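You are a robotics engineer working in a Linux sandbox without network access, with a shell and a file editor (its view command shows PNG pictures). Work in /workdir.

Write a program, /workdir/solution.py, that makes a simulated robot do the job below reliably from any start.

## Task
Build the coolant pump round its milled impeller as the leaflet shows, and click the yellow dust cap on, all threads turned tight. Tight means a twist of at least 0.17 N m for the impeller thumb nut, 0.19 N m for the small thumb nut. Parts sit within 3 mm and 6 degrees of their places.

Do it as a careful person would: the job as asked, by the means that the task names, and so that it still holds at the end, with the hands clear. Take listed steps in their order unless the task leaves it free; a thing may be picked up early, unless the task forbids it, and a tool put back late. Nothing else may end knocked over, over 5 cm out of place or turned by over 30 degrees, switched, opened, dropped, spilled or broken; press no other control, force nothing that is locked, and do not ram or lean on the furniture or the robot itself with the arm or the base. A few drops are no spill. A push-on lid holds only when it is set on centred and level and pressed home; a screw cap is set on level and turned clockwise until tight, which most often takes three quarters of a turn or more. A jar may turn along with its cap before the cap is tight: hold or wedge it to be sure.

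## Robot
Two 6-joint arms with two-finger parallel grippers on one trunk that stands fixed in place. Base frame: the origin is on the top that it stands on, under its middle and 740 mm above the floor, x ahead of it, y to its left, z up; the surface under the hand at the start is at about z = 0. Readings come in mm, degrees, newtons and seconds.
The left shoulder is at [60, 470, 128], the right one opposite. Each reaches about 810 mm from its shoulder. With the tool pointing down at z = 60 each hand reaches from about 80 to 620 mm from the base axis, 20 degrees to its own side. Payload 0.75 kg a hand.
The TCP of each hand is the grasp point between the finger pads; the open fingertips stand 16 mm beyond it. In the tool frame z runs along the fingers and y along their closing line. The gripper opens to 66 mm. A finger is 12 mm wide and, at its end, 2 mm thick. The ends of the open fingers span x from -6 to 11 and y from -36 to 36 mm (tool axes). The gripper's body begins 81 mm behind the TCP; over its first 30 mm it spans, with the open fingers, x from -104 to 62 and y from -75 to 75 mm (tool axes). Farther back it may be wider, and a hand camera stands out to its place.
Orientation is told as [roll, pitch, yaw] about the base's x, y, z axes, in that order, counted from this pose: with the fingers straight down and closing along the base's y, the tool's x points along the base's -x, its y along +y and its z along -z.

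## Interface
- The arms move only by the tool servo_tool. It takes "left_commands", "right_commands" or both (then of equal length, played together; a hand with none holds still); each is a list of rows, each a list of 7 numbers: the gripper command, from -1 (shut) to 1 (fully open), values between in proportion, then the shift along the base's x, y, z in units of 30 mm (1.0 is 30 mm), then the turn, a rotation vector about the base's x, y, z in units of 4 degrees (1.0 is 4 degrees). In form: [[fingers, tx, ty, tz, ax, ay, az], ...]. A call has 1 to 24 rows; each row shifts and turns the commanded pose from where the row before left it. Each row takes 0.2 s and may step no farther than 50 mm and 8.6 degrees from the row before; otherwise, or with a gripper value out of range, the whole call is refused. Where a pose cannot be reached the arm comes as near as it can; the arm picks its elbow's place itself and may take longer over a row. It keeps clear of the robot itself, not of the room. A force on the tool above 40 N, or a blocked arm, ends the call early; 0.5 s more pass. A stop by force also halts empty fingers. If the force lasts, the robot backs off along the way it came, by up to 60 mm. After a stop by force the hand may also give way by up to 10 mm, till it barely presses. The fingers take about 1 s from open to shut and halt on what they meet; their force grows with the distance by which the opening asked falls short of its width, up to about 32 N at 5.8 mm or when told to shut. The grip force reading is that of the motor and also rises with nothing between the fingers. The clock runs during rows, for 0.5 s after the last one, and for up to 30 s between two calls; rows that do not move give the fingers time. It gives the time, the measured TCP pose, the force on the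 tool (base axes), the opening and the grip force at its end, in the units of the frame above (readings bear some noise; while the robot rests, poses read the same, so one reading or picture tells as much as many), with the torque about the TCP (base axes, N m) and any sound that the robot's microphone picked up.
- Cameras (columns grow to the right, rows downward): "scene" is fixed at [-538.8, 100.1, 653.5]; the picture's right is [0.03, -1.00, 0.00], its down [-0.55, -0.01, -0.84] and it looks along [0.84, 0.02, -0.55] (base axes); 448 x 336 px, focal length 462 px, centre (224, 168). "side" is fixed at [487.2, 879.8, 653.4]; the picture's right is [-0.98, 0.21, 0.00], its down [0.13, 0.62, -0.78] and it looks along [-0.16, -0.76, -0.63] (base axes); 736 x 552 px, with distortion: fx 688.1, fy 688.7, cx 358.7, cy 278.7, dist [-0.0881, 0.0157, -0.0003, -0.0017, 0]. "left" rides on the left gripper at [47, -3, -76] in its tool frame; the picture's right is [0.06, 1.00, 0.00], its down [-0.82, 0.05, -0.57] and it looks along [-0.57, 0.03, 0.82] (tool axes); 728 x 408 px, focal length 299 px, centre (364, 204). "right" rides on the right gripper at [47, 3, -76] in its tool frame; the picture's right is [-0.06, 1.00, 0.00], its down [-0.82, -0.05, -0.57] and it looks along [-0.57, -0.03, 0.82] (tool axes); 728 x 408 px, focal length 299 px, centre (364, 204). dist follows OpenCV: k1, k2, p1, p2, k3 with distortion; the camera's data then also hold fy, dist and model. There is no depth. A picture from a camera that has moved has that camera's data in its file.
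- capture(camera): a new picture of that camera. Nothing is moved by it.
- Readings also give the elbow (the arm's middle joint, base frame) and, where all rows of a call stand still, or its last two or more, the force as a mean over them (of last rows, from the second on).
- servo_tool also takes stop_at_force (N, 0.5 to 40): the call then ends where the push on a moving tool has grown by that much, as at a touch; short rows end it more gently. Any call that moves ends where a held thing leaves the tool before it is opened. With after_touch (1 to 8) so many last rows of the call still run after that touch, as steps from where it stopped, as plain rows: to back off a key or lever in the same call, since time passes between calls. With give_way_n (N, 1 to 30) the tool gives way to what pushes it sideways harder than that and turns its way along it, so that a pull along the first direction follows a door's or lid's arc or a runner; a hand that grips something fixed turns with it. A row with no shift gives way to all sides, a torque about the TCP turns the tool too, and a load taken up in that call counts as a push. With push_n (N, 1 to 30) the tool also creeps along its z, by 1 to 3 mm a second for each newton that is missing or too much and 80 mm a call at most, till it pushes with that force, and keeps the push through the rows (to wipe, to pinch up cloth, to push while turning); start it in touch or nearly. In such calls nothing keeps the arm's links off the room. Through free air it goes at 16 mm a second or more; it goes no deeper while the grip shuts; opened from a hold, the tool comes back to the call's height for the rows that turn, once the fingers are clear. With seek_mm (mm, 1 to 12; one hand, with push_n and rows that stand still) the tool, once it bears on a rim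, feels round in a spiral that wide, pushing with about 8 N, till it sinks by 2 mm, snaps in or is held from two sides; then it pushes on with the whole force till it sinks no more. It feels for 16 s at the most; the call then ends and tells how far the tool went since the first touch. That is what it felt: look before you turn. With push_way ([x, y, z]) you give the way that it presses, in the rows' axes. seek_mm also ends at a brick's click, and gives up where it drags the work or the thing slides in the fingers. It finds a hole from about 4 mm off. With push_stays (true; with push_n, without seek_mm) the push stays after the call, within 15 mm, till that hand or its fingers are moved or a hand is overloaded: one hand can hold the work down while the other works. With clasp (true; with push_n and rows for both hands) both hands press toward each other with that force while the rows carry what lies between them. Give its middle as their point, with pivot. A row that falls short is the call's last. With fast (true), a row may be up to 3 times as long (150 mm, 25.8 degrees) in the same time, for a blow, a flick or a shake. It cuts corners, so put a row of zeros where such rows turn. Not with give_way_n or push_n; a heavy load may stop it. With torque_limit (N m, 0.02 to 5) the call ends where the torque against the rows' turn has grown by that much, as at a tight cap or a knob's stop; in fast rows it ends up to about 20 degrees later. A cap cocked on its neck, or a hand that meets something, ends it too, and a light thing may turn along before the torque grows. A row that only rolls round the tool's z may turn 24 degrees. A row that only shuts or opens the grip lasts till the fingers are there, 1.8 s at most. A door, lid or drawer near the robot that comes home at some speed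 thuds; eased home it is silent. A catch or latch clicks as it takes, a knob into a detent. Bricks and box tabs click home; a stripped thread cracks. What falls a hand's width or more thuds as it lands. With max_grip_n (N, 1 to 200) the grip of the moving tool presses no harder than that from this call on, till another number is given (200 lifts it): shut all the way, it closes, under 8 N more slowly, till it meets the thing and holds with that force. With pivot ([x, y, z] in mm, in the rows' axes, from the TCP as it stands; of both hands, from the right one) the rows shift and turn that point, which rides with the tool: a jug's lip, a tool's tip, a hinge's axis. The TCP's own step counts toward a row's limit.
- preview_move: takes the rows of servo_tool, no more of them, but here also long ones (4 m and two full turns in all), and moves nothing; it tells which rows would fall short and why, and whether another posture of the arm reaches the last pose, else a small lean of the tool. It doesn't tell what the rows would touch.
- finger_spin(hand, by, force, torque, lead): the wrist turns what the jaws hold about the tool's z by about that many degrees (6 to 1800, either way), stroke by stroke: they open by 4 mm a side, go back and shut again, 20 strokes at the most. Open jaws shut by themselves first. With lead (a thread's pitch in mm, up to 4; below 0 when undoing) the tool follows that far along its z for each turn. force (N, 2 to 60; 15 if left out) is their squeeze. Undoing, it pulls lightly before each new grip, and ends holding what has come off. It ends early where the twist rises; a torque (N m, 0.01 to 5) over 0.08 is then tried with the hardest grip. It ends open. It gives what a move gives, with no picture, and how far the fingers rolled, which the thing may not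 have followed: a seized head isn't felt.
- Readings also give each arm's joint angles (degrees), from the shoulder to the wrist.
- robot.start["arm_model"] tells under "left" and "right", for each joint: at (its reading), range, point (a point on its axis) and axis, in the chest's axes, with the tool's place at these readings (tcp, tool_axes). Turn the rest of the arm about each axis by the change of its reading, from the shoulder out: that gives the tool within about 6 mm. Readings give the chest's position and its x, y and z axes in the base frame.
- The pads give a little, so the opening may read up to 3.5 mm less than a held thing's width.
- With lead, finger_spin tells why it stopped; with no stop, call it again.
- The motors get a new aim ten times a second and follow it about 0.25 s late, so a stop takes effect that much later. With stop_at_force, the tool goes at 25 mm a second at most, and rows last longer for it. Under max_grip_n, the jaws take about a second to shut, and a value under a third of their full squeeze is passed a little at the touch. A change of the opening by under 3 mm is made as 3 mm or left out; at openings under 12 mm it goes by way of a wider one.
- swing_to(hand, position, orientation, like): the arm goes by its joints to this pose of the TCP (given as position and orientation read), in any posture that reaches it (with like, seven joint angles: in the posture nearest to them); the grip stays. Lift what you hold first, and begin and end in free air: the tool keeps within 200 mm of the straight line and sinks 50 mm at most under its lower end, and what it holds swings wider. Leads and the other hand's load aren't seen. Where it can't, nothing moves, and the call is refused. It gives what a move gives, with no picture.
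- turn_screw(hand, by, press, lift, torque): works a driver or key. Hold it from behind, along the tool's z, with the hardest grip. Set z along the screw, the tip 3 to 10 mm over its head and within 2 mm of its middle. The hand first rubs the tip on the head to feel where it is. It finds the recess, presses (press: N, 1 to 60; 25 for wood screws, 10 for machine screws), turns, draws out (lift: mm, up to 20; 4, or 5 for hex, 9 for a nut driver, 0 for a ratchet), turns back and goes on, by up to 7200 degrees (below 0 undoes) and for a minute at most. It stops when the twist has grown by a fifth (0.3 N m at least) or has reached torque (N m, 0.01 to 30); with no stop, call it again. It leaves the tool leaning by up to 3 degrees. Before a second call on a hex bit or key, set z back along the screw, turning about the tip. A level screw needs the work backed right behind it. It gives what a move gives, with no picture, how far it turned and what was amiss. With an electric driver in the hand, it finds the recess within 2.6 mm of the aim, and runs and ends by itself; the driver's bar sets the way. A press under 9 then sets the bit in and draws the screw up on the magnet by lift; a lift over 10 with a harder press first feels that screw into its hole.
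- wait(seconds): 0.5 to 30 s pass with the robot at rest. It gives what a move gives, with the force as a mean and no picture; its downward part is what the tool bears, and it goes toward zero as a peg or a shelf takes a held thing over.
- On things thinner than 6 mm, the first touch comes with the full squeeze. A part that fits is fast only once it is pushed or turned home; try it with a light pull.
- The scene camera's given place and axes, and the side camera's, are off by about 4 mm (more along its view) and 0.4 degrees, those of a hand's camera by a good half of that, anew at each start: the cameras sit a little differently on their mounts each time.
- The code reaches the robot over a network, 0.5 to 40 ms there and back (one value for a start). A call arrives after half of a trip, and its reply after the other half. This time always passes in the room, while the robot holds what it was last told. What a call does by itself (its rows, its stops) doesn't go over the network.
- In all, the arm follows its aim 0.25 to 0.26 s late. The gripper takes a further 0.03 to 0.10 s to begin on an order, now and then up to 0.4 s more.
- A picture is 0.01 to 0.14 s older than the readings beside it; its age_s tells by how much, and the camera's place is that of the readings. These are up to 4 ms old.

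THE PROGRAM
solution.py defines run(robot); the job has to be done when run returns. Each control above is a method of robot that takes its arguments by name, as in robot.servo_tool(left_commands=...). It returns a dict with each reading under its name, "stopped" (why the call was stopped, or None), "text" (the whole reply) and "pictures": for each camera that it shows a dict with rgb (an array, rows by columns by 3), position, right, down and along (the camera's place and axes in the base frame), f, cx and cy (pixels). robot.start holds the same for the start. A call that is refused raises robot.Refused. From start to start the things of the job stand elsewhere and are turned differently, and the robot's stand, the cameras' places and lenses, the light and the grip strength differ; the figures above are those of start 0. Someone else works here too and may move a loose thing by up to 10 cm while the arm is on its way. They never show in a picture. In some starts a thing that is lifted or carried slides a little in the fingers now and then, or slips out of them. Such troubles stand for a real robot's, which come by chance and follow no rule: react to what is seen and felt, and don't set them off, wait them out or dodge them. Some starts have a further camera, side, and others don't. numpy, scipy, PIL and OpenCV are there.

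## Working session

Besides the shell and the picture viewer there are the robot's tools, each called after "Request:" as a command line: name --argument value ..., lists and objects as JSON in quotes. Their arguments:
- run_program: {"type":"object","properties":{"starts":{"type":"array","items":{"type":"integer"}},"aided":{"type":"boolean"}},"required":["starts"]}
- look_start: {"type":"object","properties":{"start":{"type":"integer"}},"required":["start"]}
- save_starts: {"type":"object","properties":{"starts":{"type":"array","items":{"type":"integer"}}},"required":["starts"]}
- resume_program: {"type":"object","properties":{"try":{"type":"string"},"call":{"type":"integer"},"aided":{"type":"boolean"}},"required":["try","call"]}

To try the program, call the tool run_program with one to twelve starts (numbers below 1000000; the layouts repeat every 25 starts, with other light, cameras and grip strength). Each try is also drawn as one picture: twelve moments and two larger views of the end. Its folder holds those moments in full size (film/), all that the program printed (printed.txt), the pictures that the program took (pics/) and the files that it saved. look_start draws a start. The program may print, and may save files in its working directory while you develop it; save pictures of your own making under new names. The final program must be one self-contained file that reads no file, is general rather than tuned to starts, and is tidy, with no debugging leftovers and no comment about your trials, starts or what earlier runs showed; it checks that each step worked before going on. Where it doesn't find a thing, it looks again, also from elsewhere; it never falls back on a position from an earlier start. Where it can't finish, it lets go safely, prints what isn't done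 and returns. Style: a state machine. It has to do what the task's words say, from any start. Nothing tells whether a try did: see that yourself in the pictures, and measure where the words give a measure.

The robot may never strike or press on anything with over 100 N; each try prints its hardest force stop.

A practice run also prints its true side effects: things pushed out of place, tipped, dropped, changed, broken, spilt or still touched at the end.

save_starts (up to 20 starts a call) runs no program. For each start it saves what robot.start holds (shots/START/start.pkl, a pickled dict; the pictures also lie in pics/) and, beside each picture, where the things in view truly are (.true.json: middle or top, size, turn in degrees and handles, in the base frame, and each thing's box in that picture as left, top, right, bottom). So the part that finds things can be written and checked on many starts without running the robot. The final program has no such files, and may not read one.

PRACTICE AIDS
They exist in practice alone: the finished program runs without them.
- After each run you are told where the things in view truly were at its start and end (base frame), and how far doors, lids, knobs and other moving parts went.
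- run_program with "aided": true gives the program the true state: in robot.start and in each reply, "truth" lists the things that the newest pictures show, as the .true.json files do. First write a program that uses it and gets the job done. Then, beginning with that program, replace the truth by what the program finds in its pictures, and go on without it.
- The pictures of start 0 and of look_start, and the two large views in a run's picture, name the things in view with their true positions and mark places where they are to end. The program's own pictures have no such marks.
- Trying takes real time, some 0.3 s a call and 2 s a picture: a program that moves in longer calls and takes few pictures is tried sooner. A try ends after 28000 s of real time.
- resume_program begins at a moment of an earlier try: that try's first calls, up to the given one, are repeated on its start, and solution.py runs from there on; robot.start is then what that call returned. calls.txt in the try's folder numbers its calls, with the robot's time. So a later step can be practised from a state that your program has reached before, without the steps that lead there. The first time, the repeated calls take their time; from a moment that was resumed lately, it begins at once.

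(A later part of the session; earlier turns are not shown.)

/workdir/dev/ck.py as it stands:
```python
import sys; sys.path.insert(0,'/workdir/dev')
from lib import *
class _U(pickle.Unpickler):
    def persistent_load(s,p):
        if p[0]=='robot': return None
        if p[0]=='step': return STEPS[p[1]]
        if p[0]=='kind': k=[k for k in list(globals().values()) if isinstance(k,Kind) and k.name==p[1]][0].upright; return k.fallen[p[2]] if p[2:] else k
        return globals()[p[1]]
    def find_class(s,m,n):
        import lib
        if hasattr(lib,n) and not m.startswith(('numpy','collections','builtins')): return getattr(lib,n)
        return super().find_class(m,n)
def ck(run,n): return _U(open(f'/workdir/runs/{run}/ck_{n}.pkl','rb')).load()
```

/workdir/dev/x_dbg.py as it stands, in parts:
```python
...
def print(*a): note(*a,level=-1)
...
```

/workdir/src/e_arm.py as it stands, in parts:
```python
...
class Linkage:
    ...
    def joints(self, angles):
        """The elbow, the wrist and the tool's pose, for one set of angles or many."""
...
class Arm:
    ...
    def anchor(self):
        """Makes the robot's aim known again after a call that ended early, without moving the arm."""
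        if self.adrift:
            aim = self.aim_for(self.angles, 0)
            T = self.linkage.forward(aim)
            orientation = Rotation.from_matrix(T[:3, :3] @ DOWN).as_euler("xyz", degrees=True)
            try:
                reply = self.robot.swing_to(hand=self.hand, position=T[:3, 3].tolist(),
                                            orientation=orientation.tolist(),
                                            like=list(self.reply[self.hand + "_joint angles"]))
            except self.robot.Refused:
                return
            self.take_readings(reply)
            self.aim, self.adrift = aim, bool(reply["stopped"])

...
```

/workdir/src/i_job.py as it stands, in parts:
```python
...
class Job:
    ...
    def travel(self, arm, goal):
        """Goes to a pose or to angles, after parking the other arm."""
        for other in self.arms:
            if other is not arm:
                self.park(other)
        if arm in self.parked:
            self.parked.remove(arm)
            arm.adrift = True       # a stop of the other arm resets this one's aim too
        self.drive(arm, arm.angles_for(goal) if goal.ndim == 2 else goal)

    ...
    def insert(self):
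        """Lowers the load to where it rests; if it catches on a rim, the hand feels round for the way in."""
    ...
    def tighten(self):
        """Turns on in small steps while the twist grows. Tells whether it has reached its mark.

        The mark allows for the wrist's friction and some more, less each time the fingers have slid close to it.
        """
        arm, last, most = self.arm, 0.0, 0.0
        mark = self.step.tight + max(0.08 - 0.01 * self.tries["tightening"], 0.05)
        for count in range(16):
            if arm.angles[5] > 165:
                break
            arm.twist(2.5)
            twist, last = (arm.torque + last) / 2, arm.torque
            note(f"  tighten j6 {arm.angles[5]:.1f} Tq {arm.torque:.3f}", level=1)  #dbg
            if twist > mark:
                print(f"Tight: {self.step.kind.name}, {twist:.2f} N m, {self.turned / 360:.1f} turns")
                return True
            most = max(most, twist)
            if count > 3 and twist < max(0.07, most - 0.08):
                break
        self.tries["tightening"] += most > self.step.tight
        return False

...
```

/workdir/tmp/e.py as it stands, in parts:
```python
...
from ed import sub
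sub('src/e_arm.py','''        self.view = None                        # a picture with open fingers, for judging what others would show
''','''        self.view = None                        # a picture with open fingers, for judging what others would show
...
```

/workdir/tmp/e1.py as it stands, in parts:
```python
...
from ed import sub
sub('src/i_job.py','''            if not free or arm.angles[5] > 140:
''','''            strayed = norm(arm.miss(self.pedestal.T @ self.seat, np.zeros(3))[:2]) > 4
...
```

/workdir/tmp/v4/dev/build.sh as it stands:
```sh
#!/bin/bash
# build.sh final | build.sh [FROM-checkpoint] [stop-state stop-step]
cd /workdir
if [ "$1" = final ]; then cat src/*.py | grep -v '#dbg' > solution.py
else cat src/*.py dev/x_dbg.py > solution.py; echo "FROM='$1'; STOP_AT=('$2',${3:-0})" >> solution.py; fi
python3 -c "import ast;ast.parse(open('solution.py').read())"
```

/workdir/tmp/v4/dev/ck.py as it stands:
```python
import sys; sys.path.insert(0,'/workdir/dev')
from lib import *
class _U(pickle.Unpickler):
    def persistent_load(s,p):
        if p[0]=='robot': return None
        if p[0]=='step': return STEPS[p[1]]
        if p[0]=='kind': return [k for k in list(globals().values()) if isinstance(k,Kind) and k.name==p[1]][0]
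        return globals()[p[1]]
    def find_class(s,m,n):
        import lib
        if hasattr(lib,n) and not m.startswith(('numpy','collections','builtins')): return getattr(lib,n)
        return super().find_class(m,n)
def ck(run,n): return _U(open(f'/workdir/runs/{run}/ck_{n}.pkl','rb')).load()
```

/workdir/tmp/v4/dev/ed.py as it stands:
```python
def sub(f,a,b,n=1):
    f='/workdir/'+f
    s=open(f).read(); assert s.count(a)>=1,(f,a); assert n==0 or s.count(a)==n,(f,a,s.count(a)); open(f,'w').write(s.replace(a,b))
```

```bash
cd /workdir; python3 - <<'E'
import sys; sys.path.insert(0,'/workdir/dev')
from ck import *
for r in sorted(glob.glob('runs/054*')+glob.glob('runs/051*')):
    J=pickle.load(open(r+'/joints.pkl','rb'))
    out=[]
    for hand in ('left','right'):
        L=[(n,(a1-e-droop)) for n,h,a0,a1,s,e,told,trim,droop,F,k in J if h==hand and k>=5 and abs(told[0])>3]
        out.append(hand[0]+' '+' '.join(f'{d[0]:+.1f}' for n,d in L[::max(len(L)//16,1)]))
    print(r[5:],' | '.join(out))
J=pickle.load(open('runs/054_start47009/joints.pkl','rb'))
for n,h,a0,a1,s,e,told,trim,droop,F,k in J:
    if h=='left' and 80<n<190: print(n,k,(a1-e-droop).round(2),told.round(1))
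E
```

```text
051_start43005 l -0.3 -0.2 -0.1 +0.1 +0.4 -0.1 +0.0 -0.0 -0.1 +0.0 +0.3 -0.1 +0.3 +0.2 -0.1 +0.1 +0.1 -0.1 +0.0 -0.3 +0.2 -0.1 +0.0 -0.2 +0.1 +0.2 -0.2 +0.2 +0.1 | r +0.5 +0.2 -0.2 +0.1 -0.3 +0.3 +0.4 +0.3 +0.3 +0.0 -0.2 +0.2 -0.0 -0.5
051_start44001 l -0.5 -0.4 +0.3 -0.1 +0.0 -0.1 +0.1 -0.3 -0.2 -0.0 -0.7 +0.2 +0.3 +0.2 -0.1 +0.3 | r +0.0 +0.1 -0.4 -0.1 -0.1
051_start44003 l +0.3 +0.6 +0.0 +0.1 +0.3 -0.2 -0.3 -0.0 +0.1 +0.2 -0.1 -0.4 +0.4 +0.1 +0.1 -0.3 +0.3 -0.4 | r +0.3 +0.2 -0.4 -0.3 +0.1 -0.2 +0.6 -0.0 -0.6 +0.3 -0.0 +0.3 -0.3 -0.2 +0.1 +0.2 +0.5 -0.5
051_start44004 l -0.2 -0.2 -0.1 +0.1 +0.4 +0.1 -0.3 +0.3 -0.1 -0.2 +0.0 +0.1 +0.0 +0.5 +0.2 -0.0 -0.1 +0.2 -0.2 -0.1 -0.0 +0.2 +0.1 +0.7 | r -0.2 +0.3 -0.3 +0.3 +0.1 -0.3 -0.0 +0.1 +0.0 -0.4 -0.2 +0.3 +0.1 -0.3 +0.4 -0.7
051_start44006 l +0.3 -0.1 -0.1 +0.3 +0.4 +0.2 -0.2 +0.2 -0.2 +0.3 +0.2 -0.2 +0.2 +0.2 +0.2 -0.1 +0.4 -0.1 -0.1 +0.3 -0.3 -0.2 +0.5 | r +0.4 +0.2 -0.1 +0.2 -0.4 +0.2 -0.2 +0.3 -0.1 -0.4 +0.0 +0.0 -0.1 +0.1 +0.1 +0.1 -0.1 -0.2 -0.3 +0.5 -0.2 -0.2 -0.2 -0.0 -0.3
051_start44010 l +0.3 -0.2 -0.2 +0.0 +0.3 +0.1 +0.3 +0.7 +0.2 +1.3 +0.1 +0.0 +0.2 -0.1 +0.3 +0.1 +0.4 +0.1 +0.1 -0.4 -0.3 +0.3 +0.3 -0.1 +0.4 -0.1 +0.2 +0.5 | r -0.4 +0.3 -0.2 +0.2 -0.3 +0.7 +0.0 -0.3 -0.2 -0.6 +0.2 -0.4 +0.1 -0.2 -0.3
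051_start44014 l -0.6 -0.0 -0.1 +0.0 +0.1 -0.7 -0.0 +0.3 -0.1 -0.4 +0.0 -0.3 -0.2 -0.4 -0.0 +0.1 | r +0.5 +0.2 -0.2 +0.2 +0.4 -0.0 +0.1 +0.0 +0.1 +0.4 -0.0 +0.4 +0.1 +0.1 -1.0 +0.1 -0.2 +0.2 -0.3 +0.3 +0.2 -0.2 -0.1 +0.5 -0.1 -0.3 +0.8 -0.1 -0.2
051_start44015 l +0.3 -0.4 -0.2 +0.1 +0.5 +0.3 +0.1 +0.0 +0.1 +0.5 -0.1 +0.2 +0.2 -0.1 +0.0 -0.1 +0.2 | r -0.2 +0.1 -0.2 +0.2 -0.2 -0.2 +0.4 +0.4 -0.1 +0.1 -0.3 +0.6 +0.3 +0.1 +0.8
051_start44017 l +0.3 -0.4 +0.1 +0.1 -0.3 -0.0 +0.4 -0.1 -0.2 +0.5 -0.2 -0.0 -0.2 -0.5 +0.1 +0.5 -0.1 +0.2 | r +0.7 +0.4 -0.2 +0.1 -0.2 +0.1 +0.1 +0.4 +0.9 +0.0 +0.4 -0.0 -0.4 -0.0 -0.9
051_start44020 l -0.1 -0.1 -0.1 +0.2 +0.3 -0.1 +0.0 +0.1 -0.2 +0.2 +0.1 +0.9 +0.3 +0.0 +0.1 +0.1 -0.1 -0.1 +0.0 +0.4 -0.2 +0.2 +0.1 +0.2 -0.3 +0.1 +0.0 -0.2 -0.0 +0.3 | r +0.4 -0.1 +0.0 +0.2 +0.1 -0.5 -0.7 +0.0 +0.1 -0.3 +0.3
051_start44022 l +0.5 -0.3 -0.1 +0.2 +0.4 -0.0 +0.9 -0.1 +0.1 -0.3 -0.2 -0.4 +0.0 +0.3 +0.4 -0.1 +0.0 -0.1 -0.1 +0.2 +0.2 -0.2 +0.1 -0.3 +0.3 -0.3 +0.2 +0.1 +0.2 | r -0.3 +0.1 -0.3 +0.2 -0.4 +0.5 +0.1 +0.1 -0.3 -0.8 +0.3 +0.1 -0.0 -0.3 -0.1
051_start44023 l +0.2 -0.5 -0.1 +0.3 +0.5 +0.3 -0.0 -0.0 -0.1 +0.2 +0.1 +0.4 +0.1 +0.1 +0.2 +0.2 -0.1 -0.0 +0.1 -0.1 +0.2 -0.0 +0.0 +0.1 -0.2 +0.1 +0.6 | r -0.9 +0.4 -0.3 +0.2 +0.2 -0.3 +0.1 +0.4 -0.1 +0.1 +0.2 -0.5 +0.4 +0.3 +0.1 -0.8
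054_start44003 l +0.0 -0.2 -0.1 +0.0 +0.6 +0.4 -0.0 +0.3 -0.2 -0.0 +0.2 +0.3 +0.2 -0.1 +0.0 +0.1 +0.1 -0.1 +0.3 -0.3 +0.2 +0.1 +0.5 -0.1 +0.3 +0.3 +0.5 | r +0.1 +0.1 -0.2 +0.1 -0.7 +0.0 -0.1 -0.4 -0.1 +0.2 +0.1 +0.0 +0.1 -0.2 +0.2 +0.3 +0.5 +0.0 -0.3
054_start44015 l +0.3 -0.3 +0.2 +0.1 +0.1 +0.1 -0.3 +0.8 +0.2 -0.1 +0.1 +0.3 +0.0 -0.1 +0.0 +0.1 +0.3 | r -0.3 +0.1 -0.3 +0.1 -0.8 -0.2 +0.3 +0.2 -0.6 +0.1 -0.1 +0.2 -0.3 -0.3 -0.2 -0.1 +0.3
054_start47000 l +0.1 -0.1 -0.3 +0.2 +0.3 +0.3 -0.3 -0.3 +0.2 -0.1 -0.0 -0.3 -0.5 -0.4 -0.6 -0.4 -0.6 +0.1 -0.4 +0.3 -0.4 +0.1 -0.2 +0.3 -0.1 +0.2 -0.2 +0.4 +0.6 | r +0.1 +0.1 -0.1 +0.2 -0.1
054_start47002 l +0.2 -0.3 -0.2 +0.2 +0.0 -0.2 +0.1 +0.1 -0.0 +0.1 +0.1 -0.1 -0.1 -0.3 +0.1 -0.2 -0.1 +0.0 +0.4 -0.2 +0.1 -0.0 +0.1 +0.3 | r -0.0 +0.2 -0.1 +0.1 -0.2 +0.3 -0.0 -0.2 -0.2 -0.1 +0.3 -0.2 +0.3 +0.3 -0.0 +0.0
054_start47005 l -0.5 -0.0 -0.2 +0.1 +0.4 -0.2 +0.3 +0.2 +0.1 -0.2 +0.6 -0.1 -0.0 +0.3 -0.1 -0.3 +0.0 -0.3 +0.2 -0.1 -0.1 +0.0 +0.1 -0.1 +0.0 +0.7 -0.2 +0.1 +0.2 | r -0.1 +0.1 -0.3 +0.3 -0.5 -0.1 +0.6 +0.4 +0.4 -0.3 +0.2 +0.2 -1.0 +0.4 +0.1 +0.2
054_start47007 l +0.6 -0.3 +0.0 +0.2 +0.0 +0.3 -0.2 +0.1 +0.4 +0.3 +0.2 -0.4 -0.1 -0.1 +0.2 -0.8 +0.2 -0.3 +0.9 -0.3 -0.1 +0.5 -0.2 +0.0 -0.0 | r -0.7 +0.2 -0.3 +0.1 -0.6 +0.2 -0.0 +0.0 +0.4 +0.0 -0.5 +0.4 +0.1 +0.1 +0.2 +0.0 +0.2 +0.0 +0.0 -0.4 +0.5 -0.2 -0.1 -0.1 -0.3
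054_start47008 l -0.1 -0.1 -0.2 -0.3 +0.2 -0.2 -0.2 -0.1 +0.2 -0.4 +0.1 -0.2 +0.1 +0.1 +0.1 -0.1 +0.4 | r +0.1 +0.1 -0.3 +0.1 -0.0
054_start47009 l -0.5 -0.2 +0.0 -0.0 -0.0 +0.5 +1.0 +0.5 +0.9 +0.6 +0.1 -0.1 +0.5 -0.3 -0.1 -0.1 -0.1 +0.4 | r +0.3 +0.4 -0.2 +0.3 +0.3 +0.1 +0.1 -0.6 +0.2 -0.3 -0.2 -0.2 -0.3
054_start47011 l -0.0 -0.1 +0.5 -0.2 -0.0 -0.0 +0.0 -0.2 -0.0 -0.4 -0.0 +0.0 +0.1 -0.1 +0.2 -0.2 | r +0.6 +0.3 -0.2 +0.1 -0.6 +0.2 -0.2 +0.2 -0.7 +0.0 -0.7
054_start47013 l -0.3 -0.3 -0.4 +0.1 -0.2 +0.3 +0.0 +0.6 -0.6 +0.2 +0.1 -0.3 -0.0 +0.1 -0.1 +0.1 +0.3 +0.2 -0.2 -0.2 -0.2 -0.0 -0.0 +0.3 -0.0 -0.1 +0.3 +0.3 | r +0.5 +0.3 -0.2 +0.0 +0.1 +0.7 -0.1 +0.1 -0.0 -0.2 +0.4 -0.1 +0.2 +0.4 +0.2 -0.1 -0.2 -0.5
054_start47016 l +0.0 -0.2 -0.1 +0.3 -0.0 -0.1 +0.4 +0.1 -0.1 +0.4 +0.1 +0.2 +0.2 -0.0 +0.1 -0.1 -0.1 +0.0 +0.1 -0.0 -0.3 -0.1 +0.3 +0.1 +0.3 +0.1 +0.0 +0.0 -0.4 -0.0 +0.6 | r +0.1 +0.2 -0.2 +0.3 -0.1 -0.0 +0.2 +0.0 +0.3 -0.1 -0.4 +0.0 +0.4 -0.3 -0.1 +0.2 +0.3
054_start47019 l +0.0 -0.1 -0.2 +0.3 +0.0 -0.1 +0.2 -0.3 +0.2 +0.3 +0.4 -0.4 +0.3 -0.1 +0.1 -0.0 +0.2 +0.2 -0.1 -0.0 +0.3 +0.4 -0.2 +0.3 +0.3 -0.4 +0.3 -0.1 -0.1 -0.1 | r +0.1 +0.3 -0.1 +0.1 -0.1 +0.1 -0.2 +0.3 -0.3 -0.6 +0.3 -0.3 +0.4 +0.0 -0.4
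81 1 [0.53 1.1  0.21 0.19 0.04 0.56] [0. 0. 0. 0. 0. 0.]
82 10 [ 0.32 -0.89 -0.78 -0.27  0.64  0.49] [  0.   -6.2 -10.4   0.1  16.6  -0.3]
85 13 [ 0.65  1.38  0.3  -0.03 -0.59  0.68] [ 39.3 -29.5  47.9   0.7 -18.   -5.1]
88 3 [ 0.52  1.27  0.05  0.21 -0.5   0.36] [ 2.4  2.4  4.2  0.2 -6.4  2.6]
89 1 [ 0.32  1.46 -0.2   0.36 -0.09 -0.06] [ 0.2  1.8  0.8  0.  -2.7  0. ]
90 5 [ 0.17  1.1  -0.11  0.3   0.24 -0.4 ] [ 0.2  2.2  1.1 -0.  -3.3  0.2]
92 2 [ 0.14  1.14 -0.09  0.15  0.17 -0.32] [-0.3  0.1  0.7 -0.  -0.8 -0.3]
93 2 [ 0.24  0.95 -0.05  0.3   0.23 -0.24] [-0.   1.1  0.5 -0.  -1.5  0. ]
94 1 [ 0.38  1.14 -0.04  0.29 -0.06 -0.17] [ 0.2  0.2  0.1 -0.  -0.4  0.2]
95 2 [ 0.49  1.13 -0.09  0.09  0.11  0.37] [ 0.1  0.7  0.1 -0.  -0.8  0.1]
96 1 [ 0.36  1.05 -0.13  0.13  0.21  0.11] [0. 0. 0. 0. 0. 0.]
98 3 [ 0.41 -0.16 -1.1  -0.32  0.39  1.06] [ 0.  -4.4 -2.2  0.1  6.6  0. ]
99 4 [ 0.32 -0.   -1.09 -0.16  0.48  0.47] [ 0.2 -4.4 -3.6 -0.5  7.8  0.9]
102 13 [-0.05  0.96 -0.47  0.06  0.03  0.  ] [-41.1  31.7 -52.9  -0.1  22.2   3.2]
104 1 [-0.08  0.86  0.74  0.28 -0.4  -0.01] [-0.   0.2  1.8  0.2 -2.3  0. ]
105 1 [ 0.02  1.03  0.17  0.23  0.22 -0.1 ] [ 0.   0.3  1.4  0.2 -1.4  0. ]
106 2 [ 0.36  1.01  0.42  0.19 -0.18  0.38] [ 0.1  0.3  0.3 -0.  -0.6  0.1]
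107 3 [ 0.39  0.87  0.41  0.2  -0.12  0.3 ] [ 0.1  0.4  0.7 -0.  -1.1  0.2]
109 1 [ 0.4   0.89  0.55  0.19 -0.19  0.31] [ 0.   0.1  0.4 -0.  -0.5  0. ]
111 2 [ 0.45  0.83  0.47  0.08 -0.04  0.49] [-0.   0.1  0.6 -0.  -0.7  0. ]
113 2 [0.38 0.89 0.33 0.09 0.04 0.41] [-0.   0.2  0.4 -0.  -0.5 -0. ]
114 2 [0.39 0.79 0.42 0.1  0.03 0.32] [-0.   0.2  0.3 -0.  -0.5  0. ]
115 3 [ 0.4   0.9   0.41  0.09 -0.06  0.44] [-0.   0.4  0.7 -0.  -1.   0. ]
116 3 [ 0.41  0.87  0.56  0.09 -0.19  0.36] [-0.   0.4  0.7 -0.  -1.   0. ]
117 3 [ 0.42  0.9   0.38  0.09 -0.04  0.36] [-0.   0.4  0.6 -0.  -1.   0. ]
118 3 [ 0.4   0.91  0.4   0.09 -0.07  0.43] [-0.   0.4  0.6 -0.  -1.   0. ]
119 3 [0.48 0.92 0.2  0.09 0.12 0.5 ] [-0.   0.4  0.6 -0.  -1.   0. ]
120 3 [0.46 0.91 0.32 0.09 0.   0.39] [-0.   0.5  0.6 -0.  -1.   0. ]
121 2 [0.48 1.13 0.21 0.09 0.09 0.39] [-0.   0.5  0.5 -0.  -1.   0. ]
122 2 [ 0.48  1.14  0.32  0.09 -0.04  0.41] [-0.   0.2  0.3 -0.  -0.5  0. ]
123 2 [ 0.44  1.32  0.35  0.2  -0.14  0.32] [-0.   0.3  0.3 -0.  -0.5  0. ]
124 2 [ 0.46  1.58  0.41  0.2  -0.28  0.15] [-0.   0.3  0.3 -0.  -0.5  0. ]
125 2 [ 0.25  1.02  0.39  0.02 -0.26  0.09] [0. 0. 0. 0. 0. 0.]
126 1 [0.29 0.96 0.14 0.14 0.21 0.22] [0. 0. 0. 0. 0. 0.]
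127 9 [ 0.44 -0.79 -1.13  0.09  0.58  0.36] [ 0.  -5.4 -9.7  0.1 15.1 -0.3]
130 10 [0.12 0.94 0.06 0.07 0.41 0.21] [-24.3  17.4 -22.2   6.5 -10.8 -20.8]
133 5 [ 0.55  1.19 -0.91 -0.38  0.35  0.93] [ 1.3  8.6 -7.7 -0.6 -1.2  1.7]
134 1 [ 0.46  1.   -0.3  -0.11 -0.32  0.7 ] [ 0.4  1.2 -0.1 -0.2 -0.7  0.6]
135 5 [ 0.57  0.84  0.04 -0.13 -0.28  0.78] [ 0.3  1.1  0.4 -0.  -1.5  0.2]
137 3 [ 0.51  0.92  0.68 -0.08 -0.24  0.72] [ 0.2  0.4  0.7 -0.  -1.1  0.1]
138 5 [ 0.47  0.82  0.65 -0.07 -0.11  0.68] [ 0.   0.5  1.7  0.1 -2.2 -0.2]
139 2 [ 0.52  1.08  0.24 -0.21  0.    0.8 ] [ 0.   0.6 -0.2  0.  -0.4 -0. ]
140 2 [ 0.49  1.04 -0.25 -0.15 -0.09  0.72] [ 0.   0.5 -0.5 -0.  -0.   0. ]
141 1 [ 0.51  1.02 -0.21 -0.2  -0.11  0.86] [0. 0. 0. 0. 0. 0.]
142 4 [ 0.34 -1.52 -0.51 -0.33  0.48  0.64] [-0.6 -4.1 -1.5  0.4  5.9 -0.4]
144 3 [ 0.3  -1.19  0.24 -0.17  0.31  0.25] [-0.9 -9.2  7.2 -0.1  1.9 -0.4]
147 5 [ 0.57  0.9  -0.21 -0.17 -0.52  0.7 ] [ 1.5  9.3 -7.8 -0.4 -1.7  1.2]
148 1 [0.57 1.19 0.18 0.06 0.16 0.54] [ 0.4  0.6  0.5  0.  -1.4  0.4]
149 5 [0.45 1.13 0.01 0.11 0.09 0.44] [ 0.5  1.3  0.  -0.1 -1.3  0.4]
151 3 [ 0.16  0.97 -0.48  0.31  0.01  0.05] [-0.1  0.9 -0.6  0.  -0.3 -0.1]
152 3 [ 0.39  1.26 -0.92  0.21  0.5   0.28] [ 0.3  1.4 -1.8 -0.1  0.4  0.3]
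153 3 [ 0.42  1.09 -0.64  0.08  0.04  0.41] [ 0.2  0.6 -0.  -0.  -0.6  0.1]
154 1 [ 0.36  1.12 -0.87  0.11  0.25  0.34] [ 0.   0.4 -0.4 -0.  -0.   0. ]
155 1 [ 0.32  0.99 -0.52  0.09  0.21  0.2 ] [0. 0. 0. 0. 0. 0.]
157 4 [ 0.33 -1.76  0.11 -0.51 -0.29  0.76] [ 0.  -1.2 -2.5 -0.1  3.7  0.3]
158 4 [ 0.29 -1.55  0.73 -0.17  0.05  0.8 ] [-0.2 -3.3  0.6 -0.4  2.5  0.5]
161 13 [0.54 0.94 0.17 0.05 0.12 0.33] [ 29.  -33.3  39.7  -2.6  -4.    9.6]
163 5 [ 0.55  1.07  0.09 -0.14  0.16  0.64] [ 0.1  3.1  6.4  0.5 -9.4 -0.3]
164 1 [ 0.6   1.13 -0.06 -0.25  0.35  0.73] [ 0.3  0.7  0.8 -0.3 -1.2  0.5]
165 2 [ 0.68  0.97  0.26 -0.38 -0.02  0.92] [ 0.2  0.4  0.6 -0.  -1.   0.2]
166 2 [ 0.72  0.88  0.14 -0.35 -0.01  0.95] [ 0.   0.4  0.6  0.  -1.  -0. ]
168 1 [ 0.7   0.93  0.13 -0.35  0.14  0.82] [ 0.   0.3  0.2  0.  -0.5  0. ]
170 2 [ 0.69  0.94  0.23 -0.37 -0.06  0.94] [-0.   0.2  0.4  0.  -0.6 -0. ]
172 2 [ 0.7   1.15  0.02 -0.4   0.04  0.97] [-0.   0.3  0.2  0.  -0.5 -0. ]
173 2 [ 0.68  1.01  0.15 -0.35 -0.15  0.93] [-0.   0.3  0.3  0.  -0.5 -0. ]
174 2 [ 0.73  1.14  0.1  -0.4  -0.13  1.01] [-0.   0.3  0.3  0.  -0.5 -0. ]
175 2 [ 0.71  1.17  0.03 -0.36 -0.1   0.87] [-0.   0.5  0.5  0.  -0.9 -0. ]
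176 2 [ 0.73  1.28  0.17 -0.38 -0.36  0.92] [-0.   0.3  0.3  0.  -0.5 -0. ]
177 2 [ 0.73  1.53  0.36 -0.47 -0.5   0.97] [-0.   0.3  0.3  0.  -0.5 -0. ]
178 2 [ 0.26  1.07  0.11  0.03 -0.29  0.32] [0. 0. 0. 0. 0. 0.]
179 1 [ 0.39  0.99 -0.09 -0.12  0.33  0.51] [0. 0. 0. 0. 0. 0.]
180 9 [ 0.54 -0.83 -0.97 -0.39  0.32  0.99] [ 0.  -5.9 -9.1 -0.4 14.9  0.6]
183 10 [ 0.14 -0.15  0.06 -0.04  0.29  0.68] [-24.2  23.6 -33.7  -0.8  15.7  -4.2]
186 6 [ 0.56  1.15 -0.68 -0.1   0.23  0.48] [ 0.9  8.8 -4.9 -0.4 -2.7  1. ]
187 1 [ 0.51  0.98  0.44 -0.08  0.09  0.48] [ 0.3  0.   0.7 -0.1 -1.1  0.1]
188 4 [ 0.5   1.12  0.15 -0.04  0.38  0.64] [ 0.3  0.6  1.2 -0.  -1.8  0.3]
```

```bash
cd /workdir; python3 - <<'E'
import sys; sys.path.insert(0,'dev')
from ed import sub
sub('src/i_job.py','''        if arm in self.parked:
            self.parked.remove(arm)
            arm.adrift = True       # a stop of the other arm resets this one's aim too
''','''        self.parked = [other for other in self.parked if other is not arm]
        arm.adrift = True       # the aim creeps over many calls, and a stop of the other arm resets it
''')
sub('src/i_job.py','''        The mark allows for the wrist's friction and some more, less each time the fingers have slid close to it.
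''','''        The mark allows for the wrist's friction and some more, less each time the fingers have slid close to it.
        A twist that grows slowly may come from a skew grip, and counts only the second time.
''')
sub('src/i_job.py','''            if twist > mark:
                print(''','''            if twist > mark and (count < 5 or self.tries["tightening"]):
                print(''')
sub('src/i_job.py','''            if count > 3 and twist < max(0.07, most - 0.08):''','''            if count > 3 and not max(0.07, most - 0.08) < twist < mark:''')
sub('src/e_arm.py','''"""Makes the robot's aim known again after a call that ended early, without moving the arm."""''','''"""Makes the robot's aim known again where it is in doubt, without moving the arm."""''')
E
dev/build.sh; tar czf bak/v19.tgz src dev
```

```text
(no output)
```

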